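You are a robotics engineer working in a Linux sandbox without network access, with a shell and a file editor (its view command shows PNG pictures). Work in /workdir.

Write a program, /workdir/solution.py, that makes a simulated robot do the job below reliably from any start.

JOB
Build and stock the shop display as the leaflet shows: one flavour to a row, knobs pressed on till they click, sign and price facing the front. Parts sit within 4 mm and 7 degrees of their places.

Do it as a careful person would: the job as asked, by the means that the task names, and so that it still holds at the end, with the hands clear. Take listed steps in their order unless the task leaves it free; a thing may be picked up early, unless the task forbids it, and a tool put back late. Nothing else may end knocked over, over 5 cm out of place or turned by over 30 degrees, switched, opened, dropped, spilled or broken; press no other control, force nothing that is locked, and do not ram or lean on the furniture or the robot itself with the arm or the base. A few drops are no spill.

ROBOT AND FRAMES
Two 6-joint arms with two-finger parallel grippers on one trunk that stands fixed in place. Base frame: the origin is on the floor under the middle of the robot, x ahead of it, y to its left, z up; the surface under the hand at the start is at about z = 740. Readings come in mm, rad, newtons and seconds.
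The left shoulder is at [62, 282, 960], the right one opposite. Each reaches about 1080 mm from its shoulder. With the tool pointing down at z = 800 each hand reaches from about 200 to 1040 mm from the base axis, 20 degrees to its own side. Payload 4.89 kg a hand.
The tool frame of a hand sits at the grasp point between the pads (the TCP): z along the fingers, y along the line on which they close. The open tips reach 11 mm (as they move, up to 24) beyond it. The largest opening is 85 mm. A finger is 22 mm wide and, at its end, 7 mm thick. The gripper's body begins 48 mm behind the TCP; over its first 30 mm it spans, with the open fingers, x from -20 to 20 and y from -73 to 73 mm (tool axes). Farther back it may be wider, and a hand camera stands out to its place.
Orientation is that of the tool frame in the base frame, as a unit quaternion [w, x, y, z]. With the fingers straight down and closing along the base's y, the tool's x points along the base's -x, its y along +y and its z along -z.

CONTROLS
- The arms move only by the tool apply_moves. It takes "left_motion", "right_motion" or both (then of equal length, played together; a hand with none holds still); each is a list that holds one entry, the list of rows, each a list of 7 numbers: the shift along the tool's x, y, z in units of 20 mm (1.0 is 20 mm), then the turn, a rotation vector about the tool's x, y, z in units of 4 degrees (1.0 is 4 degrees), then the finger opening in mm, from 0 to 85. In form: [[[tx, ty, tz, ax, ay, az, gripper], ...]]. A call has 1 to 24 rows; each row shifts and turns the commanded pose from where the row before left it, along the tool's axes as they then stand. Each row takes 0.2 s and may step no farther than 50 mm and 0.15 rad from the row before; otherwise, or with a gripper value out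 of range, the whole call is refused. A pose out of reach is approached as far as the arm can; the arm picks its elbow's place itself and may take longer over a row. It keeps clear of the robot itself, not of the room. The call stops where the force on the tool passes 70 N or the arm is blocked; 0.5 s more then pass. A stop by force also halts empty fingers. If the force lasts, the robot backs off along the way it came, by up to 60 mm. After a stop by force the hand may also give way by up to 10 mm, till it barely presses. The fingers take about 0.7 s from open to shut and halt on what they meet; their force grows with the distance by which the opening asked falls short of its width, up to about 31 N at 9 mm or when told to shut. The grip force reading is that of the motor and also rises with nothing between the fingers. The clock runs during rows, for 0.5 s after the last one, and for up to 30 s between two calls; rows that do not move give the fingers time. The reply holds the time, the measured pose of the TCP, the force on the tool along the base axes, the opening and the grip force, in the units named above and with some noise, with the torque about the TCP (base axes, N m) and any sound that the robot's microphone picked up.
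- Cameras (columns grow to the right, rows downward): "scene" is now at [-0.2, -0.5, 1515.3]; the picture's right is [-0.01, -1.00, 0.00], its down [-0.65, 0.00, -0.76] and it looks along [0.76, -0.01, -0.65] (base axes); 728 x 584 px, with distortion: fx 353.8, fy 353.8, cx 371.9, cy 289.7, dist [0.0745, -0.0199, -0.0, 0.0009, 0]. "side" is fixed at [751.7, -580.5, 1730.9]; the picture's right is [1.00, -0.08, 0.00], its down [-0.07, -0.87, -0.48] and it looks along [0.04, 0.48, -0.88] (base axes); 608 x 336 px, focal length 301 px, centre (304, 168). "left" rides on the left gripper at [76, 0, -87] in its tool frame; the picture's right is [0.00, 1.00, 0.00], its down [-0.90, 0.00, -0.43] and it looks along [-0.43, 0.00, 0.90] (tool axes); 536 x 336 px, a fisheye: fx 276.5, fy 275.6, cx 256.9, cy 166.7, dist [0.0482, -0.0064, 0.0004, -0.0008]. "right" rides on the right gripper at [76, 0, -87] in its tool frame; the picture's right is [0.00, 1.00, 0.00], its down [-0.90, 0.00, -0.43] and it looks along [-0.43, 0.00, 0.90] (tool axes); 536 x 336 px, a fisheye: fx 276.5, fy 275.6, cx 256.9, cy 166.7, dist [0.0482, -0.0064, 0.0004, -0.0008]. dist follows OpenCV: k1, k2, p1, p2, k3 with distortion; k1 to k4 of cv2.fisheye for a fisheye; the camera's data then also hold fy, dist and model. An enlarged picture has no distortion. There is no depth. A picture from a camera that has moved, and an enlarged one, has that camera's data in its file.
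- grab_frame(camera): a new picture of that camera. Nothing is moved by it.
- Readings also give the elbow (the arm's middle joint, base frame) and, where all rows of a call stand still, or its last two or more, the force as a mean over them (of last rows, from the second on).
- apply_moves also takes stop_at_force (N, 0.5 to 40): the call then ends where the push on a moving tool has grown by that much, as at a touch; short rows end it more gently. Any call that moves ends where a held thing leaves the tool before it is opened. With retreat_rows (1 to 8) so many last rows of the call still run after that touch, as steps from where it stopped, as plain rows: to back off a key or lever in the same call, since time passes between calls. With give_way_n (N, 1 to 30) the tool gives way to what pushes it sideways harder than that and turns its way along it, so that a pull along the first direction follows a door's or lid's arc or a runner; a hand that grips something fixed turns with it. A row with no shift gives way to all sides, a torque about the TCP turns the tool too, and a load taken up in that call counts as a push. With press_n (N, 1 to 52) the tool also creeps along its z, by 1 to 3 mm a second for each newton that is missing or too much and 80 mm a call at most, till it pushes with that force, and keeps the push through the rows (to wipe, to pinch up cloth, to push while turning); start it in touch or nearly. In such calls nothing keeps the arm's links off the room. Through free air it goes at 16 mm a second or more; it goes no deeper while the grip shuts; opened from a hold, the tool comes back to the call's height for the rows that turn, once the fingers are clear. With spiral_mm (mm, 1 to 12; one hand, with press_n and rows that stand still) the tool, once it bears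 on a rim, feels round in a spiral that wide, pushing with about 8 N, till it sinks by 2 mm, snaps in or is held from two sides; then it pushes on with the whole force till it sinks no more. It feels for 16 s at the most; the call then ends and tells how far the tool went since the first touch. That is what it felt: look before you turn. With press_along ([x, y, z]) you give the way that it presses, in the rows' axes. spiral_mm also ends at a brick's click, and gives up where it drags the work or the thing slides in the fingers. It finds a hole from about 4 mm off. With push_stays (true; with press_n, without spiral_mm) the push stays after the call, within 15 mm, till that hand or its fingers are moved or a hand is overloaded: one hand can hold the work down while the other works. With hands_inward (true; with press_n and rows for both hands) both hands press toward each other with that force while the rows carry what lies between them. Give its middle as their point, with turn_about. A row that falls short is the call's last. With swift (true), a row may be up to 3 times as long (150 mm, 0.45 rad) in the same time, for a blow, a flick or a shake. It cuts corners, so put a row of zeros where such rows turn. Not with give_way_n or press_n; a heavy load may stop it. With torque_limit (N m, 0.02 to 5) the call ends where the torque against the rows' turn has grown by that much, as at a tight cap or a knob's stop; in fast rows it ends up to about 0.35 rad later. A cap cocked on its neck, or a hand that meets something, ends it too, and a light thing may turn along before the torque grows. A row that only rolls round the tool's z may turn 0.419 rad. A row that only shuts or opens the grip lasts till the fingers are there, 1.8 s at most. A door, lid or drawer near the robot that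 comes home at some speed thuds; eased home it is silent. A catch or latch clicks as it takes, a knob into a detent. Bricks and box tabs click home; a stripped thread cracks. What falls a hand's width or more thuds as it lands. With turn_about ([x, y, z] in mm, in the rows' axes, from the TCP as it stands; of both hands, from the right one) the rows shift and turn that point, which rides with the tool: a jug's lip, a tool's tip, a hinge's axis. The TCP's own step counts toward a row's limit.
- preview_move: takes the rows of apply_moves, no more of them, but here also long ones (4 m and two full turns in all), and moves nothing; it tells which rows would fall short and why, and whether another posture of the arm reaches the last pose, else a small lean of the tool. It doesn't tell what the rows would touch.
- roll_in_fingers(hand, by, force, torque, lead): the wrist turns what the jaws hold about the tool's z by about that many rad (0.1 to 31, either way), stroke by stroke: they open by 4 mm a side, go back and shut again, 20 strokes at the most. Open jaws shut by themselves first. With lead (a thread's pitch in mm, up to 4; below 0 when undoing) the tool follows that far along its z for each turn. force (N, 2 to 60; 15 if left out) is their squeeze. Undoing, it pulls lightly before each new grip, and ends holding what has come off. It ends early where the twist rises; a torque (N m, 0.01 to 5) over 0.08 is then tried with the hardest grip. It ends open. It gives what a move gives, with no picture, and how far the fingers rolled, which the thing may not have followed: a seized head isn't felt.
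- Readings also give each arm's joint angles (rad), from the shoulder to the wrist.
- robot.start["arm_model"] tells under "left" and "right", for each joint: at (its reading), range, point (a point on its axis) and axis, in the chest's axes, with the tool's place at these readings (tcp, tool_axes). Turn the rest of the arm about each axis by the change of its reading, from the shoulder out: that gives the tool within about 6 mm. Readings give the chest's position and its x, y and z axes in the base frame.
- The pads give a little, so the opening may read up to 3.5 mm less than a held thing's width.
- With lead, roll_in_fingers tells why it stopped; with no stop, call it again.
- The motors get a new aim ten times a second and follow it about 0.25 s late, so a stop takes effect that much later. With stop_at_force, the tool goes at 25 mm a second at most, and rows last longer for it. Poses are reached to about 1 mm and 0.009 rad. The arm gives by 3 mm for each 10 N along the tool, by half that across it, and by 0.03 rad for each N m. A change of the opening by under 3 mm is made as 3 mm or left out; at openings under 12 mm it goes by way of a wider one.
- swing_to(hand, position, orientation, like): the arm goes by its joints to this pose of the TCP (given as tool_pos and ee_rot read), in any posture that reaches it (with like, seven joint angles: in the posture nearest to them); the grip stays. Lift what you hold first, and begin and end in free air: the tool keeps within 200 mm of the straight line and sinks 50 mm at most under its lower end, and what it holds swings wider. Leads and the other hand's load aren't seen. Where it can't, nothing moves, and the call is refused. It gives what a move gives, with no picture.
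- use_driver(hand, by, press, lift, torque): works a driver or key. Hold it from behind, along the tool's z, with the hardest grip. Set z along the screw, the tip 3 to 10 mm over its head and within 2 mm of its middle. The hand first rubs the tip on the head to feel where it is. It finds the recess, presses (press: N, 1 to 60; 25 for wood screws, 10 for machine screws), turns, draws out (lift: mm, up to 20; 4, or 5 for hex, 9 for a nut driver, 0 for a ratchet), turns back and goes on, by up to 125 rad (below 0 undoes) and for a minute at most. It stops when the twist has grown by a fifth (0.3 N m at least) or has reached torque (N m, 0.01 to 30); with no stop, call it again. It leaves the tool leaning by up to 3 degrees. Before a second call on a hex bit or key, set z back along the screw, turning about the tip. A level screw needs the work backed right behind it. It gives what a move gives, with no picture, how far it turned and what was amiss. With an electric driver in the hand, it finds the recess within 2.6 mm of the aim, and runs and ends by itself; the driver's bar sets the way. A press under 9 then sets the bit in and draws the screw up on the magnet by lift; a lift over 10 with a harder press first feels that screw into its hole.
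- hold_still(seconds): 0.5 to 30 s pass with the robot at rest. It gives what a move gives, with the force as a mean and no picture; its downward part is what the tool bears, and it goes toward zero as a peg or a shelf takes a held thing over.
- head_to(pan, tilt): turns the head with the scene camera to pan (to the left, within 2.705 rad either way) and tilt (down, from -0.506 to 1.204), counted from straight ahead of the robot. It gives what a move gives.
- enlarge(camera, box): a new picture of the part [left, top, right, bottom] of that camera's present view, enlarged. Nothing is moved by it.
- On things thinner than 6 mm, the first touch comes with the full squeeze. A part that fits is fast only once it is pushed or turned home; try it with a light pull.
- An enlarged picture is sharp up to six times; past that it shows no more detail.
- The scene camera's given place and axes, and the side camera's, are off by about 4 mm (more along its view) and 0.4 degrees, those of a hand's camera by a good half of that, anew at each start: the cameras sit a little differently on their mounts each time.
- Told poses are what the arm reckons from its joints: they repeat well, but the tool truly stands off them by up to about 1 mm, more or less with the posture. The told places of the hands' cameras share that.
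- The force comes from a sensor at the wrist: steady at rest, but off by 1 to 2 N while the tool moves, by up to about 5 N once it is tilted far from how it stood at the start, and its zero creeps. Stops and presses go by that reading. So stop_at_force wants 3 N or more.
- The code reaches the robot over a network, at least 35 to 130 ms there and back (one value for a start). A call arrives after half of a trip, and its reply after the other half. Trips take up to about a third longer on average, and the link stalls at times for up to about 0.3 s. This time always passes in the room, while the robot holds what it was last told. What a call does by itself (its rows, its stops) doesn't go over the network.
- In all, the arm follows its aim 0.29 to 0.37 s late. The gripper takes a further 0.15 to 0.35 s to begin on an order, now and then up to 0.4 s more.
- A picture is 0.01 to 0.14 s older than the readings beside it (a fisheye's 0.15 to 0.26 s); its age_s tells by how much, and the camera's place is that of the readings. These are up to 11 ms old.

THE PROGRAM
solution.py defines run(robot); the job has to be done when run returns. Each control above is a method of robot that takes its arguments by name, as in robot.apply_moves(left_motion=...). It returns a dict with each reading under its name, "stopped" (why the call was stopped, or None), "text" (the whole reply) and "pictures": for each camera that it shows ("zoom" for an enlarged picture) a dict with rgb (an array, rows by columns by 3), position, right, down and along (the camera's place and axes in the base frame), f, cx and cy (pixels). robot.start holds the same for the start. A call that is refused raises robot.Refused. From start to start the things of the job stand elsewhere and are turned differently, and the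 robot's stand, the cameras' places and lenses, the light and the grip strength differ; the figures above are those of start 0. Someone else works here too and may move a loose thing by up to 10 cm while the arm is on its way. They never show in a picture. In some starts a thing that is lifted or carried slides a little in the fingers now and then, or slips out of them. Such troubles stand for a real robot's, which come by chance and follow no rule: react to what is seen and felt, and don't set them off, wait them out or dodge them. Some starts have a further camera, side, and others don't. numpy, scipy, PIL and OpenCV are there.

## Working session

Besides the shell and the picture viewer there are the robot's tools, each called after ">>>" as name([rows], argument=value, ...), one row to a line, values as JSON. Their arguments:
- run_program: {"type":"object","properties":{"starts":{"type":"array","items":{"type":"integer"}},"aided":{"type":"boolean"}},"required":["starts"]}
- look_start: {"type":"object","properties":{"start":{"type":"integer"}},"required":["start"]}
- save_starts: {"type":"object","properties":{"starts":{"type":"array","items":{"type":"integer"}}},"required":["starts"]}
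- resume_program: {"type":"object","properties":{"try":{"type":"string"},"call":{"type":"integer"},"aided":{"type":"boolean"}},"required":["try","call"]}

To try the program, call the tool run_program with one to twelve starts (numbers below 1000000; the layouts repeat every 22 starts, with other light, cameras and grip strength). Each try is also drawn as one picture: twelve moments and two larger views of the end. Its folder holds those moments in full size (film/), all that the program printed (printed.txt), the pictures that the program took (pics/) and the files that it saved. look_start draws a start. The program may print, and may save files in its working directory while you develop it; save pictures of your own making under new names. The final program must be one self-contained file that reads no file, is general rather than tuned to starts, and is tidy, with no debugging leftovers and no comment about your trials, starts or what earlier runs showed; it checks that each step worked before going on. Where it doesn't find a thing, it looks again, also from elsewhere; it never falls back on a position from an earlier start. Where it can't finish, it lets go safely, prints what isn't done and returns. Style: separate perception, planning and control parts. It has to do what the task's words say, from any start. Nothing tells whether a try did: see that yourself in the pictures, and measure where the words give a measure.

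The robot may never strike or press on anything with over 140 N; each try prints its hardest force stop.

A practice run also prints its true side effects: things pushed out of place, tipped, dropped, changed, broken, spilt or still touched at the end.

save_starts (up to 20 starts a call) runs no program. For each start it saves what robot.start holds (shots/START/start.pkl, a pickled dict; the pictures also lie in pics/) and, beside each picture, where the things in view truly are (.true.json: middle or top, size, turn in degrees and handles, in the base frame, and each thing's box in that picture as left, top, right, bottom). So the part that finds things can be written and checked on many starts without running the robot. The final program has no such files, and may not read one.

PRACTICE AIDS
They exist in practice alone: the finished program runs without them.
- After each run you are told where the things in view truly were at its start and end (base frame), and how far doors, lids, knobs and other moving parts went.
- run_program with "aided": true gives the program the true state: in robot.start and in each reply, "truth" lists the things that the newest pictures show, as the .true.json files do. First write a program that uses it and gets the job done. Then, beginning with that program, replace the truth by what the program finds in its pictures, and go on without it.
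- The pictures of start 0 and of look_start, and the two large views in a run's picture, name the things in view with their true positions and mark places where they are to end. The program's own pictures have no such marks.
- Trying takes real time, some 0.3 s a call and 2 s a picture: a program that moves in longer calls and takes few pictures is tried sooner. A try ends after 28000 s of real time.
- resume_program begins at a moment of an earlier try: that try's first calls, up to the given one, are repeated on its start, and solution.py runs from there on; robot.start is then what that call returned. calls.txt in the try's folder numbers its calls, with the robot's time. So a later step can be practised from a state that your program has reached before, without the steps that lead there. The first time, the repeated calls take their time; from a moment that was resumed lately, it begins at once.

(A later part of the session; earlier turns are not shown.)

```bash
cd /workdir && cat src/c_robot.py src/d_perception.py
```

```text
# ======================================================================================
# Model of the robot
# ======================================================================================

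UPPER_ARM, FOREARM, WRIST_LINK, TOOL_LINK, SIDE_OFFSET = 425.0, 392.0, 100.0, 241.9, 134.0
FULL_OPENING = 85.0
PAD_HALF_WIDTH = 11.0
CAMERA_IN_TOOL = make_pose((76.3, 0, -86.5), np.array([[0, -0.9026, -0.4305], [1, 0, 0],
                                                       [0, -0.4305, 0.9026]]))


def tool_poses(coordinates):
    """Poses from rows of x, y, z, yaw, roll and tilt.

    With all angles zero the fingers point down and close along y.  Tilt leans them about
    the line on which they close, away from the hand's camera.
    """
    coordinates = np.asarray(coordinates, float)
    rows = coordinates.reshape(-1, 6)
    poses = np.tile(np.eye(4), (len(rows), 1, 1))
    poses[:, :3, 3] = rows[:, :3]
    angles = np.c_[rows[:, 3:5], np.pi - rows[:, 5]]
    poses[:, :3, :3] = Rotation.from_euler("ZXY", angles).as_matrix()
    return poses.reshape(coordinates.shape[:-1] + (4, 4))


def tip_reach(opening):
    """How far the finger tips stand beyond the tool point."""
    return 24.7 - 0.97 * (57 - np.sqrt(57 ** 2 - (opening / 2 - 5) ** 2))


def finger_solids(opening):
    tip, face = tip_reach(opening), opening / 2
    solids = []
    for side in (-1, 1):
        knuckle = (0, side * (face + 26), tip - 50)
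        elbow = (0, side * (58 + 0.08 * opening), -63 - 0.25 * opening)
        solids += [box((-11, 11), (side * face, side * (face + 7.5)), (tip - 37.5, tip)),
                   box((-8, 8), (side * (face + 7.5), side * (face + 14)), (tip - 40, tip - 6)),
                   bar((0, side * (face + 8), tip - 38), (0, side * 14, -80), 34, 12),
                   bar((0, side * (face + 10), tip - 43), (0, side * (face + 33), tip - 51), 28, 12),
                   bar(knuckle, elbow, 28, 13)]
    return solids


HAND_SOLIDS = [box((-20, 20), (-26, 26), (-75, -48)),
               box((-20, 20), (-43, 43), (-102, -66)),
               box((-55, -30), (-17, 17), (-120, -83)),
               bar((36, 0, -121), (72, 0, -104), 11),
               box((-13, 13), (-17, 17), (-13, 13)).moved(shift(82, 0, -100) @ turn(EY * -25 * DEG)),
               cylinder(0, 0, (-297, -100), 78)]
CAMERA_GUARD = bar((22, 0, -72), (76, 0, -96), 30)  # fills the hollow between palm and camera


class Kinematics:
    """Closed-form postures and the outline of one six-joint arm."""

    def __init__(self, name, start):
        self.name = name
        self.inward = 1 if name == "right" else -1
        self.shoulder = np.add(start["chest position"], start["arm_model"][name]["point"][0])

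    def solve(self, poses):
        """The joints' centres and a few joint angles for a stack of tool poses."""
        along = poses[:, :3, 2]
        wrist = poses[:, :3, 3] - TOOL_LINK * along
        offset = wrist - self.shoulder
        distance = np.maximum(length(offset[:, :2]), SIDE_OFFSET + 1)
        heading = np.arctan2(offset[:, 1], offset[:, 0]) - self.inward * np.arcsin(SIDE_OFFSET / distance)
        ahead = np.stack([np.cos(heading), np.sin(heading), 0 * heading], -1)
        across = self.inward * np.cross(EZ, ahead)
        pitch = np.arctan2(dot(along, ahead), -along[:, 2])
        link = np.cos(pitch)[:, None] * ahead + np.sin(pitch)[:, None] * EZ
        forearm_end = wrist - WRIST_LINK * link - SIDE_OFFSET * across
        out, up = dot(forearm_end - self.shoulder, ahead), forearm_end[:, 2] - self.shoulder[2]
        stretch = np.hypot(out, up)
        cosine = (stretch ** 2 - UPPER_ARM ** 2 - FOREARM ** 2) / (2 * UPPER_ARM * FOREARM)
        bend = np.arccos(np.clip(cosine, -1, 1))
        lean = np.arctan2(out, up) - np.arctan2(FOREARM * np.sin(bend), UPPER_ARM + FOREARM * np.cos(bend))
        elbow = self.shoulder + UPPER_ARM * (np.sin(lean)[:, None] * ahead + np.cos(lean)[:, None] * EZ)
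        return dict(heading=heading, across=across, link=link, wrist=wrist, elbow=elbow,
                    forearm_end=forearm_end, stretch=stretch, splay=np.arcsin(dot(along, across)),
                    roll=np.arctan2(dot(poses[:, :3, 1], link), -dot(poses[:, :3, 0], link)))

    def slack(self, poses):
        """How many mm of reach are to spare; negative where a pose is out of reach."""
        joints = self.solve(poses)
        usable = (np.abs(joints["roll"]) < 166 * DEG) & (np.abs(joints["splay"]) < 62 * DEG)
        spare = np.minimum(UPPER_ARM + FOREARM - 9 - joints["stretch"], joints["stretch"] - 300)
        return np.where(usable, spare, -100.0)

    def coordinates(self, pose):
        """The row for tool_poses, with the yaw on the branch that the wrist can turn through."""
        yaw, roll, pitch = Rotation.from_matrix(pose[:3, :3]).as_euler("ZXY")
        heading = self.solve(pose[None])["heading"][0]
        return np.r_[pose[:3, 3], heading + wrap(yaw - heading), roll, wrap(np.pi - pitch)]

    def links(self, poses):
        """Start, end and radius of each link behind the hand."""
        joints = self.solve(poses)
        across, elbow, end = joints["across"], joints["elbow"], joints["forearm_end"]
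        return [(self.shoulder + 138 * across, elbow + 138 * across, 60),
                (elbow - 50 * across, elbow + 200 * across, 62),
                (elbow, end, 45),
                (end - 55 * across, end + SIDE_OFFSET * across, 42),
                (joints["wrist"] - (WRIST_LINK + 55) * joints["link"], joints["wrist"], 42)]

    def outline(self, pose, opening):
        hand = [solid.moved(pose) for solid in HAND_SOLIDS + finger_solids(opening)]
        return hand + [bar(a[0], b[0], 2 * radius) for a, b, radius in self.links(pose[None])]

    def link_spheres(self, poses):
        steps = np.linspace(0, 1, 6)[None, :, None]
        links = self.links(poses)[2:]
        centres = [a[:, None] + steps * (b - a)[:, None] for a, b, _ in links]
        return np.concatenate(centres, 1), np.repeat([radius + 4.0 for *_, radius in links], 6)


# ======================================================================================
# Perception: colours
# ======================================================================================

# Logs of red over green, of blue over green and of brightness, each relative to the table.
PALETTE = {"table": (0.0, 0.0, -0.1), "white": (0.15, -0.15, 0.2), "print": (0.13, -0.45, 0.1),
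           "wood": (0.31, -0.41, -0.05), "yellow": (0.35, -1.15, 0.0), "orange": (0.71, -0.85, -0.15),
           "red": (1.02, -0.23, -0.35), "brown": (0.48, -0.38, -0.7), "green": (0.11, -0.51, -0.88),
           "blue": (-0.15, 0.37, -0.55), "black": (0.16, -0.12, -0.9)}
SHADED = {"orange": "brown", "red": "brown", "brown": "black", "green": "black", "blue": "black"}
COLOUR_SPREAD = np.array([0.06, 0.1, 0.35], np.float32)


def colour_features(rgb):
    red, green, blue = np.moveaxis(cv2.GaussianBlur(rgb.astype(np.float32), (0, 0), 0.7) + 8, -1, 0)
    return np.log(np.stack([red / green, blue / green, red + green + blue], -1))


def table_tone(features, least_share=0.08):
    """The table's colour in a picture, or None where too little of it shows."""
    red, blue, brightness = np.moveaxis(features[::3, ::3], -1, 0)
    bluish = (red < -0.07) & (blue > -0.03) & (blue < 0.3) & (brightness > 5.2)
    return np.median(features[::3, ::3][bluish], 0) if bluish.mean() > least_share else None


class View:
    """A picture without distortion, with the camera's pose and the solids in the way."""

    def __init__(self, camera, rgb, pose, focal, centre):
        self.camera, self.rgb, self.pose = camera, rgb, pose
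        self.focal, self.centre = focal, np.asarray(centre, float)
        self.blockers = []
        self.features = colour_features(rgb)
        self.tone = table_tone(self.features)

    @property
    def eye(self):
        return self.pose[:3, 3]

    @cached_property
    def chances(self):
        """For each colour of the palette, how likely each pixel is to have it."""
        relative = (self.features - self.tone) / COLOUR_SPREAD
        fits = {}
        for name, colour in PALETTE.items():
            gap = relative - np.float32(colour) / COLOUR_SPREAD
            fits[name] = (1 + np.einsum("ijk,ijk->ij", gap, gap) / 4) ** -4
        total = sum(fits.values())
        return {name: fit / total for name, fit in fits.items()}

    @cached_property
    def smooth(self):
        return cv2.GaussianBlur(self.rgb.astype(np.float32), (0, 0), 0.8)

    def chance(self, colours, leniency=0.0):
        """How likely each pixel is to have one of the colours or, leniently, their shaded look."""
        shades = {SHADED.get(colour, colour) for colour in colours} - set(colours) if leniency else ()
        return (sum(self.chances[colour] for colour in colours)
                + leniency * sum(self.chances[shade] for shade in shades))

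    def project(self, points):
        local = (points - self.eye) @ self.pose[:3, :3]
        return local[..., :2] * self.focal / np.maximum(local[..., 2:], 1.0) + self.centre

    def rays(self, pixels):
        return np.c_[(pixels - self.centre) / self.focal, np.ones(len(pixels))] @ self.pose[:3, :3].T

    def on_level(self, pixels, height):
        rays = self.rays(pixels)
        return self.eye + rays * (height - self.eye[2]) / np.minimum(rays[:, 2:], -0.05)

    def shows(self, pixels, margin=0):
        height, width = self.rgb.shape[:2]
        return np.all((pixels >= margin) & (pixels < np.array([width, height]) - 1 - margin), -1)

    def hull(self, *point_sets):
        """Mask of the pixels inside the outline of any of the sets of points."""
        mask = np.zeros(self.rgb.shape[:2], np.uint8)
        for points in point_sets:
            if ((points - self.eye) @ self.pose[:3, 2]).min() > 5:
                cv2.fillConvexPoly(mask, cv2.convexHull(np.round(self.project(points)).astype(np.int32)), 1)
        return mask > 0

    def outline(self, solids, grow=0.0):
        return self.hull(*[solid.grown(grow).corners() for solid in solids])

    def accounted_for(self, thing):
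        """Mask of the pixels where a thing is expected and its colours show."""
        mask = self.outline(thing.solids(), 2.5)
        if mask.any() and thing.kind not in TUBS:
            colours = {colour for solid in (*thing.kind.solids, *thing.kind.labels) for colour in solid.colours}
            mask &= self.chance(colours, 0.5) > 0.25
        return mask


def stitch(views):
    """One view from several enlargements of the same camera's present view."""
    focal = min(view.focal for view in views)
    spans = [(np.array([[0, 0], view.rgb.shape[1::-1]]) - view.centre) * focal / view.focal for view in views]
    low, high = np.min(spans, (0, 1)), np.max(spans, (0, 1))
    size = tuple(int(side) for side in high - low)
    canvas = np.zeros(size[::-1] + (3,), np.uint8)
    for view in views:
        scale = focal / view.focal
        warp = np.c_[np.eye(2) * scale, -low - view.centre * scale]
        cv2.warpAffine(view.rgb, warp, size, canvas, cv2.INTER_LINEAR, cv2.BORDER_TRANSPARENT)
    return View(views[0].camera, canvas, views[0].pose, focal, -low)


def find_table(view):
    """Corners of the table top, from the largest patch of its colour."""
    mask = (view.chances["table"] > 0.6) & ~view.outline(view.blockers, 15)
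    mask = cv2.morphologyEx(mask.astype(np.uint8), cv2.MORPH_OPEN, np.ones((5, 5), np.uint8))
    contour = max(cv2.findContours(mask, cv2.RETR_EXTERNAL, cv2.CHAIN_APPROX_NONE)[0], key=cv2.contourArea)
    points = view.on_level(contour[:, 0], TABLE)[:, :2]
    return cv2.boxPoints(cv2.minAreaRect(points.astype(np.float32))).astype(float)


def inside_by(polygon, points):
    """How far each point lies inside a convex polygon."""
    sides = unit(np.roll(polygon, -1, 0) - polygon)
    normals = np.c_[-sides[:, 1], sides[:, 0]]
    normals *= np.sign(dot(normals, polygon.mean(0) - polygon))[:, None]
    return (points[..., :2] @ normals.T - dot(normals, polygon)).min(-1)


# ======================================================================================
# Perception: finding parts by their colours
# ======================================================================================

def surface_samples(solid, count, random):
    """Points spread over a solid's faces, a little in from their edges, and their normals."""
    half = solid.half
    inner = np.maximum(half - 1.5 - max(solid.fillets) / 2, 0.5 * half)
    areas = np.array([half[1] * half[2], half[0] * half[2], half[0] * half[1]])
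    axes = random.choice(3, count, p=areas / areas.sum())
    normals = np.eye(3)[axes] * random.choice((-1, 1), (count, 1))
    points = random.uniform(-1, 1, (count, 3))
    if solid.round:
        outward = unit(random.normal(size=(count, 3)) * (1, 1, 0))
        points[:, :2] = outward[:, :2] * np.sqrt(random.uniform(size=(count, 1)))
        normals = np.where(axes[:, None] < 2, outward, normals)
        points[axes < 2, :2] = 0
    else:
        points *= 1 - np.abs(normals)
    points = np.where(np.abs(normals) == 1, 0, points) * inner + normals * half
    return transform(solid.pose, points), normals @ solid.pose[:3, :3].T


@lru_cache(maxsize=None)
def pattern_of(kind):
    """Points on a kind's surface with their normals, and the colours to expect at each."""
    random = np.random.default_rng(0)
    coloured = [solid for solid in kind.solids if solid.colours]
    shares = np.array([np.sqrt(solid.half @ np.roll(solid.half, 1)) for solid in coloured])
    palettes = sorted({solid.colours for solid in coloured + list(kind.labels)})
    rows = []
    for solid, share in zip(coloured, shares / shares.sum()):
        points, normals = surface_samples(solid, int(500 * share), random)
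        layers = np.full(len(points), palettes.index(solid.colours))
        for label in kind.labels:
            layers[label.distance(points) < 0.05] = palettes.index(label.colours)
        others = [other.distance(points) > 0.5 for other in kind.solids if other is not solid]
        sunk = points - normals * (1 - np.abs(normals[:, 2:])) * min(2.0, 0.25 * solid.half.min())
        rows.append(np.c_[sunk, normals, layers][np.all(others + [layers >= 0], 0)])
    rows = random.permutation(np.vstack(rows))
    return rows[:, :3], rows[:, 3:6], rows[:, 6].astype(int), palettes


@dataclass
class Match:
    """A pose, how well the colours bear it out (-1 to 1), and the share of the thing in view."""
    pose: np.ndarray
    score: float
    share: float

    @property
    def good(self):
        return self.share > 0.4 and self.score > max(0.25, 0.42 * self.share)


class Matcher:
    """Rates poses of one kind by the colours in a view, leaving out what else is known."""

    def __init__(self, view, kind, covered):
        self.view, self.kind = view, kind
        self.points, self.normals, self.layers, palettes = pattern_of(kind)
        unknown = covered | (view.rgb.max(-1) == 0)
        votes = [np.where(unknown, 0, 2 * view.chance(colours, 0.35) - 1) for colours in palettes]
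        self.votes = np.pad(np.array(votes, np.float32), ((0, 0), (1, 1), (1, 1)))
        self.main_colour = (view.chance(kind.solids[0].colours) > 0.6) & ~unknown

    def rate(self, poses, count=None):
        """For each pose: votes for it less those against, votes cast, and votes possible."""
        points = transform(poses, self.points[:count])
        normals = self.normals[:count] @ np.swapaxes(poses[:, :3, :3], 1, 2)
        weights = np.maximum(dot(normals, unit(self.view.eye - points)) - 0.1, 0)
        limits = np.array(self.votes.shape[:0:-1]) - 1
        pixels = np.clip(self.view.project(points) + 1.5, 0, limits).astype(int)
        votes = self.votes[self.layers[:count], pixels[..., 1], pixels[..., 0]]
        return dot(weights, votes), dot(weights, votes != 0), weights.sum(1) + 1e-6

    def promising(self, points, radius):
        """Whether enough of the kind's main colour shows around each point."""
        sums = cv2.integral(self.main_colour.astype(np.uint8))
        scale = self.view.focal / length(points - self.view.eye)
        pixels, limits = self.view.project(points), self.main_colour.shape[::-1]
        (left, top), (right, bottom) = (np.clip(pixels + side * radius * scale[:, None], 0, limits).astype(int).T
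                                        for side in (-1, 1))
        found = sums[bottom, right] + sums[top, left] - sums[top, right] - sums[bottom, left]
        return found / scale ** 2 > 0.5 * np.prod(np.sort(self.kind.solids[0].half)[::2])

    def best_of(self, spots, rest, keep):
        """The best few rows of x, y and yaw, sifted with more and more of the pattern."""
        for count in (16, 60, None):
            scores = np.concatenate([self.rate(resting(part, rest), count)[0]
                                     for part in np.array_split(spots, len(spots) // 20000 + 1)])
            order = np.argsort(-scores)[:max(len(spots) // 12, 150) if count else keep]
            spots = spots[order]
        return spots

    def polish(self, spot, rest, step, yaw_step):
        for scale in (1, 1, 0.5, 0.5, 0.25, 0.25):
            offsets = lattice((-step, 0, step), (-step, 0, step), np.unique((-yaw_step, 0, yaw_step)))
            spots = spot + offsets * scale
            scores = self.rate(resting(spots, rest))[0]
            spot = spots[scores > scores.max() - 0.3].mean(0)
        return spot

    def search(self, region, rest=np.eye(4)):
        """The best match with its middle inside a convex region."""
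        size = np.ptp(transform(rest, self.kind.corners), axis=0)
        period = self.kind.period if rest[2, 2] ** 2 > 0.9 else 2 * np.pi
        step = np.clip(np.sqrt(size[0] * size[1]) / 9, 4, 16)
        yaw_step = min(1.6 * step / size[:2].max(), 0.3) if period else 0
        xs, ys = (np.arange(low, high, step) for low, high in zip(region.min(0), region.max(0)))
        places = lattice(xs, ys)
        middles = np.c_[places, np.full(len(places), TABLE + transform(rest, self.kind.middle)[2])]
        places = places[(inside_by(region, places) > 0) & self.promising(middles, 0.6 * size.max())]
        if not len(places):
            return Match(None, -1.0, 0.0)
        yaws = np.arange(0, period, yaw_step) if period else np.zeros(1)
        spots = np.c_[np.repeat(places, len(yaws), 0), np.tile(yaws, len(places))]
        spots = self.best_of(spots, rest, 5)
        if period > np.pi:
            spots = np.vstack([spots, spots + (0, 0, np.pi)])
        poses = resting(np.array([self.polish(spot, rest, step / 2, yaw_step / 2) for spot in spots]), rest)
        return self.judge(poses[np.argmax(self.rate(poses)[0])])

    def near(self, pose):
        """The best match within a few mm of a pose."""
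        spot = np.r_[pose[:2, 3], 0.0]
        rest = shift(-spot[0], -spot[1], -TABLE) @ pose
        spot = self.polish(spot, rest, 3.0, 4 / self.kind.size.max() if self.kind.period else 0.0)
        return self.judge(resting(spot[None], rest)[0])

    def judge(self, pose):
        net, cast, possible = np.ravel(self.rate(pose[None]))
        return Match(pose, net / possible, cast / possible)


# ======================================================================================
# Perception: exact poses from edges
# ======================================================================================

SWELL_DOUBT = 0.6  # pixels by which blur may make all outlines look larger or smaller


def edge_rows(solid, step):
    """Points along a solid's edges, each edge being a tube as thick as its fillet.

    A row holds the point on the tube's axis, the tangent, the normals of the two faces
    that meet there, and the tube's radius.
    """
    half, rows = solid.half, []

    def add(points, tangents, first, second, radius):
        rows.append(np.column_stack(np.broadcast_arrays(points, tangents, first, second)
                                    + (np.full(len(points), radius),)))

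    if solid.round:
        outward = ring(max(12, int(2 * np.pi * half[0] / step)))
        for end, fillet in zip((-EZ, EZ), solid.fillets):
            add(outward * (half[0] - fillet) + end * (half[2] - fillet), np.cross(EZ, outward),
                outward, end, fillet)
        axis = spread(half[2] - max(solid.fillets) - 1, step)[:, None] * EZ
        for tangent in (EZ, -EZ):
            add(axis, tangent, 0.0, 0.0, half[0])
    else:
        fillet = solid.fillets[0]
        for axis in range(3):
            tangent, across, up = np.roll(np.eye(3), -axis, 0)
            along = spread(half[axis] - 1.5, step)[:, None] * tangent
            for first, second in itertools.product((across, -across), (up, -up)):
                add(along + (first + second) * (half - fillet), tangent, first, second, fillet)
    rows = np.vstack(rows)
    rows[:, 3:12] = (rows[:, 3:12].reshape(-1, 3) @ solid.pose[:3, :3].T).reshape(-1, 9)
    rows[:, :3] = transform(solid.pose, rows[:, :3])
    return rows


@lru_cache(maxsize=None)
def edges_of(kind):
    """Edge rows of a kind: for each solid, and for the rim of each hollow."""
    step = np.clip(kind.size.max() / 40, 0.8, 4)
    flush = tuple(label.colours[0] for label in kind.labels if label.half[0] == kind.solids[0].half[0])
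    groups = [(edge_rows(solid, step), solid.colours + flush * (solid is kind.solids[0]), False)
              for solid in kind.solids]
    for hollow in kind.hollows:
        rows = edge_rows(hollow, step)
        on_top = np.maximum(rows[:, 8], rows[:, 11]) > 0.9
        groups.append((rows[on_top], hollow.colours, True))
    return groups


def visible_edges(rows, rim, eye):
    """Edge points seen from the eye, their normals across the line of sight, and which are outlines."""
    points, tangents, first, second = rows[:, :12].reshape(-1, 4, 3).transpose(1, 0, 2)
    toward = unit(eye - points)
    normals = unit(np.cross(tangents, toward))
    mantle = length(first) < 0.5
    facing = np.stack([dot(first, toward), dot(second, toward)])
    if rim:
        sides = np.where(first[:, 2:] > 0.9, second, first)
        return points, -normals * np.sign(dot(normals, sides))[:, None], toward[:, 2] > 0.2, np.zeros_like(mantle)
    crease = facing.min(0) > 0.1
    outline = mantle | (facing.prod(0) < 0)
    lit = np.where((facing[0] > facing[1])[:, None], first, second)
    normals *= np.where(mantle | (dot(normals, np.where(crease[:, None], lit, first + second)) > 0), 1, -1)[:, None]
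    sine = np.where(mantle, rows[:, 12] / length(np.cross(eye - points, tangents)), 0)[:, None]
    normals = normals * np.sqrt(1 - np.minimum(sine, 1) ** 2) + np.cross(normals, tangents) * sine
    bulge = np.where(crease[:, None], unit(first + second), normals)
    end_on = (np.abs(dot(tangents, toward)) > 0.985) | (sine[:, 0] > 0.8)
    return points + bulge * rows[:, 12:], normals, (outline | (crease & (rows[:, 12] < 1.2))) & ~end_on, outline


def sample(image, pixels):
    return cv2.remap(image, pixels.astype(np.float32), None, cv2.INTER_LINEAR, borderMode=cv2.BORDER_REPLICATE)


def seek_edges(view, points, normals, outline, colours, rim, reach):
    """How far along its normal each edge point is seen, in mm, the size of a pixel, and a weight."""
    pixels = view.project(points)
    across = view.project(points + 0.1 * normals) - pixels
    sideways = view.project(points + 0.1 * np.cross(normals, unit(points - view.eye))) - pixels
    direction = unit(sideways)[:, ::-1] * (1, -1)
    direction *= np.sign(dot(direction, across))[:, None]
    pixel_size = 0.1 / dot(direction, across)
    step = np.maximum(reach / pixel_size, 2.5) / 16
    steps = np.arange(-17, 18)
    line = pixels[:, None] + (step[:, None] * steps)[..., None] * direction[:, None]
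    nudge = (np.maximum(step, 0.8)[:, None] * direction)[:, None]
    change = sample(view.smooth, line + nudge) - sample(view.smooth, line - nudge)
    contrast = np.maximum(-change.sum(-1) / 1.7, 0) if rim else length(change)
    merit = np.sqrt(contrast) * (1 - 0.6 * (steps / 17) ** 2)
    if colours:
        chance, aside = view.chance(colours, 0.6), (2.5 * direction)[:, None]
        within, beyond = sample(chance, line - aside), sample(chance, line + aside)
        merit *= (0.1 + within) * np.where(outline[:, None], 1 - 0.6 * beyond, 0.3 + 0.7 * beyond)
    peaks = (contrast[:, 1:-1] >= contrast[:, :-2]) & (contrast[:, 1:-1] > contrast[:, 2:])
    merit = merit[:, 1:-1] * peaks
    best, index = merit.argmax(1) + 1, np.arange(len(points))
    before, peak, after = (contrast[index, best + k] for k in (-1, 0, 1))
    between = np.clip(0.5 * (after - before) / np.maximum(2 * peak - before - after, 1e-6), -0.5, 0.5)
    weight = np.clip(merit.max(1) / 2.5 - 0.3, 0, 1)
    return (steps[best] + between) * step * pixel_size, pixel_size, weight


def measure_edges(view, thing, others, reach):
    """Rows of point, normal, offset, pixel size and weight for a thing's edges that are in view."""
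    eye, found = transform(inverse(thing.pose), view.eye), []
    for part, (rows, _, rim) in enumerate(edges_of(thing.kind)):
        points, normals, usable, outline = visible_edges(rows, rim, eye)
        siblings = [solid for k, solid in enumerate(thing.kind.solids) if solid.colours and k != part]
        usable &= ~hidden(siblings, eye, points + 1.5 * unit(eye - points), -0.3)
        points, normals = transform(thing.pose, points), normals @ thing.pose[:3, :3].T
        usable &= view.shows(view.project(points), 5)
        found.append(np.c_[points, normals, outline, np.full(len(points), part)][usable])
    found = np.vstack(found)
    probes = found[:, :3] + 1.5 * unit(view.eye - found[:, :3])
    found = found[~(hidden(others, view.eye, probes, 0.3) | hidden(view.blockers, view.eye, probes, 1.0))]
    result = [np.zeros((0, 10))]
    for part, (_, colours, rim) in enumerate(edges_of(thing.kind)):
        rows = found[found[:, 7] == part]
        if len(rows):
            seen = seek_edges(view, rows[:, :3], rows[:, 3:6], rows[:, 6] > 0, colours, rim, reach)
            result.append(np.column_stack((rows[:, :6],) + seen + (rows[:, 7],)))
    return np.vstack(result)


def small_motion(step):
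    return make_pose(step[:3], Rotation.from_rotvec(step[3:]).as_matrix())


def sensitivity(frame, points, normals):
    """How far each point moves along its normal with a small motion of a frame."""
    points, normals = transform(inverse(frame), points), normals @ frame[:3, :3]
    return np.c_[normals, np.cross(points, normals)]


@dataclass(eq=False)
class Unknown:
    """Things that move as one, and how far they may be off along and about a frame's axes."""
    things: list
    frame: np.ndarray
    doubt: tuple
    agreement: float = 0.0
    count: int = 0

    @property
    def borne_out(self):
        return self.count >= 20 and self.agreement > 0.45

    def move(self, step):
        motion = self.frame @ small_motion(step) @ inverse(self.frame)
        for thing in self.things:
            thing.pose = motion @ thing.pose
        self.frame = motion @ self.frame


def fit_edges(views, unknowns, things, reach=5.0, cameras=None):
    """Moves the unknowns till their edges lie on those in the views.

    The things are all that may stand in the way.  cameras gives, by name, the doubt in
    the mounting of each camera that is to be fitted as well.
    """
    cameras = cameras or {}
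    doubts = np.r_[np.ravel([unknown.doubt for unknown in unknowns] + list(cameras.values())), SWELL_DOUBT]
    columns = {key: slice(6 * k, 6 * k + 6) for k, key in enumerate(list(unknowns) + list(cameras))}
    total = np.zeros(len(doubts))
    for reach in np.maximum(reach * np.array([1, 0.8, 0.55, 0.35, 0.22, 0.15, 0.15]), 0.7):
        blocks = []
        for unknown in unknowns:
            agreeing = []
            for view in views:
                rows = np.vstack([measure_edges(view, thing, opaque_solids(things, thing), reach)
                                  for thing in unknown.things])
                offsets, pixel_sizes, weights = rows[:, 6:9].T
                slopes = np.zeros((len(rows), len(doubts)))
                slopes[:, columns[unknown]] = sensitivity(unknown.frame, rows[:, :3], rows[:, 3:6])
                if view.camera in cameras:
                    slopes[:, columns[view.camera]] = -sensitivity(view.pose, rows[:, :3], rows[:, 3:6])
                slopes[:, -1] = pixel_sizes
                noise = np.hypot(0.4 * pixel_sizes, 0.12)
                trust = weights / noise ** 2 * min(1.0, 40 / max(weights.sum(), 1))
                blocks.append(np.c_[slopes, offsets, trust, np.maximum(1.5 * noise, 0.2 * reach)])
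                agreeing.append((np.abs(offsets) < 3 * noise) & (weights > 0.2))
            agreeing = np.concatenate(agreeing)
            unknown.count, unknown.agreement = len(agreeing), agreeing.sum() / max(len(agreeing), 1)
        step = robust_step(np.vstack(blocks), doubts, total)
        total[:-1] += step[:-1]
        for unknown in unknowns:
            unknown.move(step[columns[unknown]])
        for view in views:
            if view.camera in cameras:
                view.pose = view.pose @ small_motion(step[columns[view.camera]])


def opaque_solids(things, but):
    return [solid for thing in things if thing is not but for solid in thing.solids() if solid.colours]


def robust_step(rows, doubts, so_far):
    """Least squares step for rows of slopes, offset, trust and scale, with outliers played down."""
    slopes, (offsets, trust, scales) = rows[:, :-3], rows[:, -3:].T
    step = np.zeros(len(doubts))
    for widening in (4, 2, 1, 1):
        weights = trust / (1 + ((offsets - slopes @ step) / (widening * scales)) ** 2)
        step = np.linalg.solve(slopes.T @ (slopes * weights[:, None]) + np.diag(doubts ** -2.0),
                               slopes.T @ (weights * offsets) - so_far / doubts ** 2)
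    return step
```

```bash
cd /workdir && cat src/d_world.py
```

```text
# ======================================================================================
# Perception: the cameras, and what is known of the work
# ======================================================================================

FLAT_DOUBT = (6.0, 6.0, 0.05, 1e-3, 1e-3, 0.08)
SEATED_DOUBT = (1.0, 1.0, 0.4, 0.004, 0.004, 0.005)
FREE_DOUBT = (4.0, 4.0, 4.0, 0.08, 0.08, 0.08)
GRIPPED_DOUBT = (0.6, 0.5, 0.5, 0.004, 0.006, 0.01)
SLID_DOUBT = (0.8, 0.5, 5.0, 0.004, 0.03, 0.01)
TWISTED_DOUBT = (5.0, 0.8, 5.0, 0.01, 0.15, 0.03)
HEAD_DOUBT = (2.0, 2.0, 4.0, 0.002, 0.002, 0.002)
MOUNT_DOUBT = {"left": (2.5, 2.5, 3.5, 0.005, 0.005, 0.005), "right": (2.5, 2.5, 3.5, 0.005, 0.005, 0.005),
               "scene": (20.0, 20.0, 20.0, 0.02, 0.02, 0.02)}


def camera_pose(picture):
    axes = np.c_[picture["right"], picture["down"], picture["along"]]
    return make_pose(picture["position"], Rotation.from_matrix(axes).as_matrix())


class Eyes:
    """Takes the pictures and keeps each camera's mounting error and colour cast."""

    def __init__(self, robot, arms):
        self.robot, self.arms = robot, arms
        self.lenses = robot.start["pictures"]
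        self.mounts = {camera: np.eye(4) for camera in MOUNT_DOUBT}
        self.tones = {camera: table_tone(colour_features(self.lenses[camera]["rgb"]), 0.01)
                      for camera in MOUNT_DOUBT}

    def enlarge(self, camera, low, high):
        limits = self.lenses[camera]["rgb"].shape[1::-1]
        frame = [int(edge) for edge in np.clip([low, high], 0, limits).ravel()]
        picture = self.robot.enlarge(camera=camera, box=frame)["pictures"]["zoom"]
        view = View(camera, picture["rgb"], camera_pose(picture) @ self.mounts[camera], picture["f"],
                    (picture["cx"], picture["cy"]))
        if view.tone is None:
            view.tone = self.tones[camera]
        self.tones[camera] = view.tone
        view.blockers = [solid for arm in self.arms for solid in arm.solids()]
        snapshot(view)  #D
        return view

    def from_hand(self, arm, half_width=185):
        lens = self.lenses[arm.name]
        return self.enlarge(arm.name, (lens["cx"] - half_width, 0), (lens["cx"] + half_width, 2 * lens["cy"]))

    def from_head(self, points):
        lens = self.lenses["scene"]
        local = transform(inverse(camera_pose(lens)), points)
        slopes = local[:, :2] / local[:, 2:]
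        squares = dot(slopes, slopes)[:, None]
        pixels = slopes * (1 + lens["dist"][0] * squares + lens["dist"][1] * squares ** 2) * lens["f"]
        pixels += (lens["cx"], lens["cy"])
        return self.enlarge("scene", pixels.min(0) - 4, pixels.max(0) + 4)

    def overview(self):
        """The whole table top, seen from the head."""
        tiles = [self.from_head(lattice((540, 1200), (y - 260, y + 260), (TABLE, TABLE + 120)))
                 for y in (-500, -60, 380)]
        view = stitch(tiles)
        view.tone, view.blockers = self.tones["scene"] if view.tone is None else view.tone, tiles[0].blockers
        return view

    def calibrate(self, base, views):
        """Finds how the cameras really sit from several views of the base; tells if that worked."""
        head, hand = (next(view for view in views if (view.camera == "scene") == wanted) for wanted in (True, False))
        told = {view.camera: view.pose for view in views}
        from_head = base.pose
        match = Matcher(hand, BASE, hand.outline(hand.blockers, 3.0)).search(circle(base.pose[:, 3], 50))
        if not match.good:
            return False
        base.pose = min((match.pose, match.pose @ turn(EZ * np.pi)), key=lambda pose: misfit(BASE, pose, from_head)[1])
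        fit_edges([hand], [Unknown([base], base.pose, FLAT_DOUBT)], [base], 6.0)
        head.pose = base.pose @ inverse(from_head) @ head.pose
        unknown = Unknown([base], base.pose, FLAT_DOUBT)
        fit_edges(views, [unknown], [base], 10.0, {camera: MOUNT_DOUBT[camera] for camera in told})
        note("calibration", unknown.agreement)  #D
        if unknown.agreement < 0.7:
            return False
        for camera, pose in {view.camera: view.pose for view in views}.items():
            self.mounts[camera] = self.mounts[camera] @ inverse(told[camera]) @ pose
        return True


class World:
    """What is known of the table, the loose parts and the display."""

    def __init__(self):
        self.table = None
        self.things = []
        self.steps = leaflet_steps()
        self.places = [place for step in self.steps for place in step]
        self.held = None
        self.upset = set()  # kinds of which a part may have fallen

    @property
    def base(self):
        return next((thing for thing in self.things if thing.kind is BASE), None)

    def fitted(self):
        return [place.thing for place in self.places if place.thing]

    def display(self):
        return [self.base] + self.fitted()

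    def display_span(self, height=220):
        return transform(self.base.pose, lattice((-145, 145), (-120, 120), (0, height)))

    def loose(self, *kinds):
        taken = self.fitted() + [self.held]
        return [thing for thing in self.things if thing not in taken and (not kinds or thing.kind in kinds)]

    def missing(self):
        return [kind for kind, count in KIT.items() if sum(thing.kind is kind for thing in self.things) < count]

    def others(self, *things):
        return [thing for thing in self.things if thing not in things]

    def forget(self, thing, fallen=False):
        self.things.remove(thing)
        if fallen or not thing.upright:
            self.upset.add(thing.kind)
        for place in self.places:
            if place.thing is thing:
                place.thing = None

    def goal(self, place):
        """The pose for a part, allowing for the play of the parts that carry it."""
        due, found = [], []
        for support in place.supports:
            if support.thing:
                marks = np.outer((-PEG_X, PEG_X) if support.kind is SHELF else (0,), EX)
                due.append(transform(support.pose, marks))
                seen = transform(inverse(self.base.pose) @ support.thing.pose, marks)
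                found.append(seen[np.argsort(seen[:, 0])])
        if not due:
            return self.base.pose @ place.pose
        due, found = np.vstack(due), np.vstack(found)
        twist = np.arctan2(*(found[-1] - found[0])[1::-1]) if len(due) > 1 else 0.0
        play = shift(*(found - due).mean(0)[:2]) @ turn(EZ * twist, due.mean(0))
        return self.base.pose @ play @ place.pose

    def matcher(self, view, kind, but=()):
        """A matcher that leaves out the robot and the pixels which other things account for."""
        covered = view.outline(view.blockers, 3.0)
        for thing in self.others(*but):
            covered |= view.accounted_for(thing)
        if kind is LEAFLET:
            covered |= ~view.hull(np.c_[self.table, np.full(4, TABLE)])
        return Matcher(view, kind, covered)

    def levels(self):
        """Outline and height over the table of each surface on which a part can land."""
        boards = [thing.solids()[0] for thing in self.display() if thing.kind in (BASE, SHELF)]
        tops = [board.corners()[[1, 3, 7, 5]] for board in boards]
        return [(self.table, 0.0)] + [(top[:, :2], top[0, 2] - TABLE) for top in tops]

    def find(self, view, kind):
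        """One more part of a kind in a view, or None.  After a fall it may lie anyhow and anywhere."""
        matcher, found, fallen = self.matcher(view, kind), [], kind in self.upset
        ways = itertools.product(self.levels(), kind.rests) if fallen else [((self.table, 0.0), np.eye(4))]
        for (region, height), rest in ways:
            match = matcher.search(region, raised(rest, height))
            if match.good:
                thing = Thing(kind, match.pose, sure=not fallen and kind is not PRICE)
                agreement = 1.0 if kind is LEAFLET else self.refine(view, thing, match.pose)
                note("found", kind.name, thing.pose[:3, 3], thing.pose[2, 2], match.score, match.share, agreement)  #D
                if (agreement or fallen and match.score > 0.5) and self.has_room(thing):
                    found.append((agreement + match.score / match.share + 0.2 * thing.upright, thing))
        return max(found, key=lambda option: option[0])[1] if found else None

    def find_missing(self, view):
        """Looks for the parts whose whereabouts aren't known; returns those found."""
        known = len(self.things)
        for kind in self.missing():
            while kind in self.missing() and (thing := self.find(view, kind)):
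                self.things.append(thing)
        self.upset &= set(self.missing())
        return self.things[known:]

    def identify(self, views, thing):
        """Finds from close views which way up and round a part is; tells whether it was seen."""
        kind, middle, trials = thing.kind, thing.middle(), []
        matchers = [self.matcher(view, kind, [thing]) for view in views]
        heights = [height for region, height in self.levels() if inside_by(region, middle) > -25]
        for height, rest, matcher in itertools.product(heights, kind.rests, matchers[:2]):
            match = matcher.search(circle(middle, 30 + kind.size[2] / 2), raised(rest, height))
            if not match.good:
                continue
            thing.pose = match.pose
            unknown = Unknown([thing], make_pose(thing.middle()), FREE_DOUBT)
            fit_edges(views, [unknown], self.things, 5.0)
            for pose in (thing.pose, thing.pose @ turn(EZ * np.pi)) if unknown.borne_out else ():
                score = np.mean([matcher.judge(pose).score for matcher in matchers])
                trials.append((unknown.agreement + score + 0.05 * thing.upright, pose))
                note("  lies", kind.name, height, pose[:3, 3], pose[2, 2], unknown.agreement, score)  #D
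        if trials:
            thing.pose, thing.sure = self.settled(kind, max(trials, key=lambda trial: trial[0])[1]), True
        return bool(trials)

    def settled(self, kind, pose):
        """A pose with any slight tilt or height over a surface taken out."""
        up, middle = pose[:3, 2], transform(pose, kind.middle)
        if up[2] < np.cos(5 * DEG):
            return pose
        pose = turn(swing(up, EZ), middle) @ pose
        floors = np.array([TABLE + height - depth for _, height in self.levels() for depth in (0, POCKET_DEPTH)])
        drop = min(floors - pose[2, 3], key=abs)
        return raised(pose, drop * (abs(drop) < 2.5))

    def faces_away(self, view, thing):
        """Whether a part's label shows on the side that was taken for its back."""
        matcher = self.matcher(view, thing.kind, [thing])
        return matcher.near(thing.pose @ turn(EZ * np.pi)).score > matcher.near(thing.pose).score + 0.2

    def refine(self, view, thing, start):
        """Fits a thing to its edges, from a pose and at that height; tells how well they agree, or 0."""
        before, thing.pose = thing.pose, start
        unknown = Unknown([thing], make_pose(start[:3, 3]), FLAT_DOUBT)
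        fit_edges([view], [unknown], self.things, 4.0)
        if not unknown.borne_out:
            thing.pose = before
        return unknown.agreement * unknown.borne_out

    def has_room(self, thing):
        spheres = thing.kind.spheres
        centres = transform(thing.pose[None], spheres[:, :3])
        return clearance(solids_of(self.others(thing)), centres, spheres[:, 3])[0] > -6

    def still_there(self, view, thing, exact):
        """Whether a view shows a part where it was, or None if too little of that place shows."""
        pose, match = thing.pose, self.matcher(view, thing.kind, [thing]).near(thing.pose)
        if not exact and match.good and length((match.pose - pose)[:3, 3]) < 7:
            return True
        agreement = self.refine(view, thing, pose)
        if agreement < 0.7 and match.good:
            fitted, thing.pose = thing.pose, match.pose
            if self.refine(view, thing, match.pose) < agreement:
                thing.pose = fitted
        if agreement or match.good:
            return True
        note("not seen", thing.kind.name, thing.pose[:2, 3], match.score, match.share)  #D
        return False if match.share > 0.5 else None

    def check_loose(self, view, around=None):
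        """Checks the loose parts in a view and looks for any that are gone; returns those seen."""
        things = [thing for thing in self.loose()
                  if thing.kind not in (LEAFLET, BASE) and view.shows(view.project(thing.middle()))]
        if around is not None:
            things = [thing for thing in things if length((thing.middle() - around)[:2]) < 110 + thing.kind.size[0] / 2]
        seen = self.find_missing(view)
        answers = [self.still_there(view, thing, around is not None) for thing in things]
        for thing, answer in zip(things, answers):
            if answer is False:
                self.forget(thing)
            elif answer:
                seen.append(thing)
        return seen + (self.find_missing(view) if False in answers else [])

    def fit_display(self, views, reach=5.0):
        """Fits the base and all that stands on it as one; tells whether it was seen there."""
        things = self.display()
        before = [thing.pose for thing in things]
        unknown = Unknown(things, self.base.pose, FLAT_DOUBT)
        heads = {"scene": HEAD_DOUBT} if len({view.camera == "scene" for view in views}) > 1 else {}
        fit_edges(views, [unknown], self.things, reach, heads)
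        note("display", (self.base.pose - before[0])[:3, 3], unknown.agreement, unknown.count)  #D
        if not unknown.borne_out:
            for thing, pose in zip(things, before):
                thing.pose = pose
        return unknown.borne_out

    def fit_seated(self, views, things):
        """Fits parts of the display within their play."""
        for thing in things:
            before, unknown = thing.pose, Unknown([thing], thing.pose, SEATED_DOUBT)
            fit_edges(views, [unknown], self.things, 1.8)
            note("  seat", thing.kind.name, unknown.agreement, unknown.count, delta(before, before, thing.pose))  #D
            if not unknown.borne_out:
                thing.pose = before

    def fit_anew(self, views, thing, frame, guesses, lowest=-np.inf):
        """Fits a thing from guesses: each a motion of a frame, a doubt and a handicap, the likeliest first.

        Returns the number of the guess that was borne out best, or None, and its agreement.
        """
        expected, best = thing.pose, (-1.0, None, 0.0, thing.pose)
        for number, (motion, doubt, handicap) in enumerate(guesses):
            if best[0] > 0.95 - handicap:
                break
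            thing.pose = frame @ motion @ inverse(frame) @ expected
            unknown = Unknown([thing], frame @ motion, doubt)
            fit_edges(views, [unknown], self.things, np.clip(1.2 * max(doubt), 2, 5))
            note("  fit", thing.kind.name, unknown.agreement, unknown.count, delta(frame, expected, thing.pose))  #D
            if unknown.borne_out and thing.pose[2, 3] > lowest and unknown.agreement - handicap > best[0]:
                best = (unknown.agreement - handicap, number, unknown.agreement, thing.pose)
        _, number, agreement, thing.pose = best
        return number, agreement

    def fit_held(self, views, tool):
        """Fits the part in a hand; tells whether it was seen, and whether it has slid."""
        closing = unit(tool[:3, 1] * (1, 1, 0))
        frame = make_pose(transform(tool, EZ * 14), np.c_[np.cross(closing, EZ), closing, EZ])
        twists = np.array([0, -12, 12]) / self.held.kind.size.max()
        guesses = [(shift(), GRIPPED_DOUBT, 0.0), (shift(z=-6), SLID_DOUBT, 0.14), (shift(z=-12), SLID_DOUBT, 0.17)]
        guesses += [(turn(EY * angle), TWISTED_DOUBT, 0.18) for angle in twists] + [(shift(z=4), SLID_DOUBT, 0.2)]
        number, _ = self.fit_anew(views, self.held, frame, guesses)
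        return number is not None, bool(number)

    def fit_placed(self, views, thing):
        """Fits a part that should be in its place; tells whether it was seen, and whether it surely sits."""
        frame = make_pose(thing.pose[:3, 3], self.base.pose[:3, :3])
        motions = [shift(), shift(z=5), shift(z=11)] + [shift(*(6 * way + 7 * EZ)) for way in ring(4)]
        guesses = [(shift(), SEATED_DOUBT, 0.0)] + [(motion, FREE_DOUBT, 0.12) for motion in motions]
        number, agreement = self.fit_anew(views, thing, frame, guesses, thing.pose[2, 3] - 2)
        return number is not None, number == 0 and agreement > 0.65

    def in_place(self, thing, place):
        distance, angle = misfit(thing.kind, thing.pose, self.base.pose @ place.pose)
        note("seated", place.name, distance, angle / DEG, (inverse(self.base.pose @ place.pose) @ thing.pose)[:3, 3])  #D
        return distance < 3.2 and angle < 5 * DEG

    def display_stands(self, view):
        """Whether the head's view shows the display where it is thought to be."""
        things = [Thing(thing.kind, thing.pose) for thing in self.display()]
        unknown = Unknown(things, self.base.pose, FLAT_DOUBT)
        fit_edges([view], [unknown], things + self.others(*self.display()), 5.0)
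        return unknown.borne_out and misfit(BASE, things[0].pose, self.base.pose)[0] < 4

    def find_display(self, view):
        """Looks for the display around where it last stood; tells whether it was found."""
        things, pose = self.display(), self.base.pose
        solids = [solid.moved(inverse(pose)) for solid in solids_of(things)]
        matcher = self.matcher(view, Kind("display", solids, 2 * np.pi), things)
        match = matcher.search(circle(pose[:, 3], 150))
        if not match.good:
            return False
        found = min((match.pose, match.pose @ turn(EZ * np.pi)), key=lambda option: misfit(BASE, option, pose)[1])
        self.move_display(found)
        return self.fit_display([view], 8.0)

    def move_display(self, pose):
        motion = flat_pose(*pose[:2, 3], TABLE, yaw_of(pose)) @ inverse(self.base.pose)
        for thing in self.display():
            thing.pose = motion @ thing.pose
```

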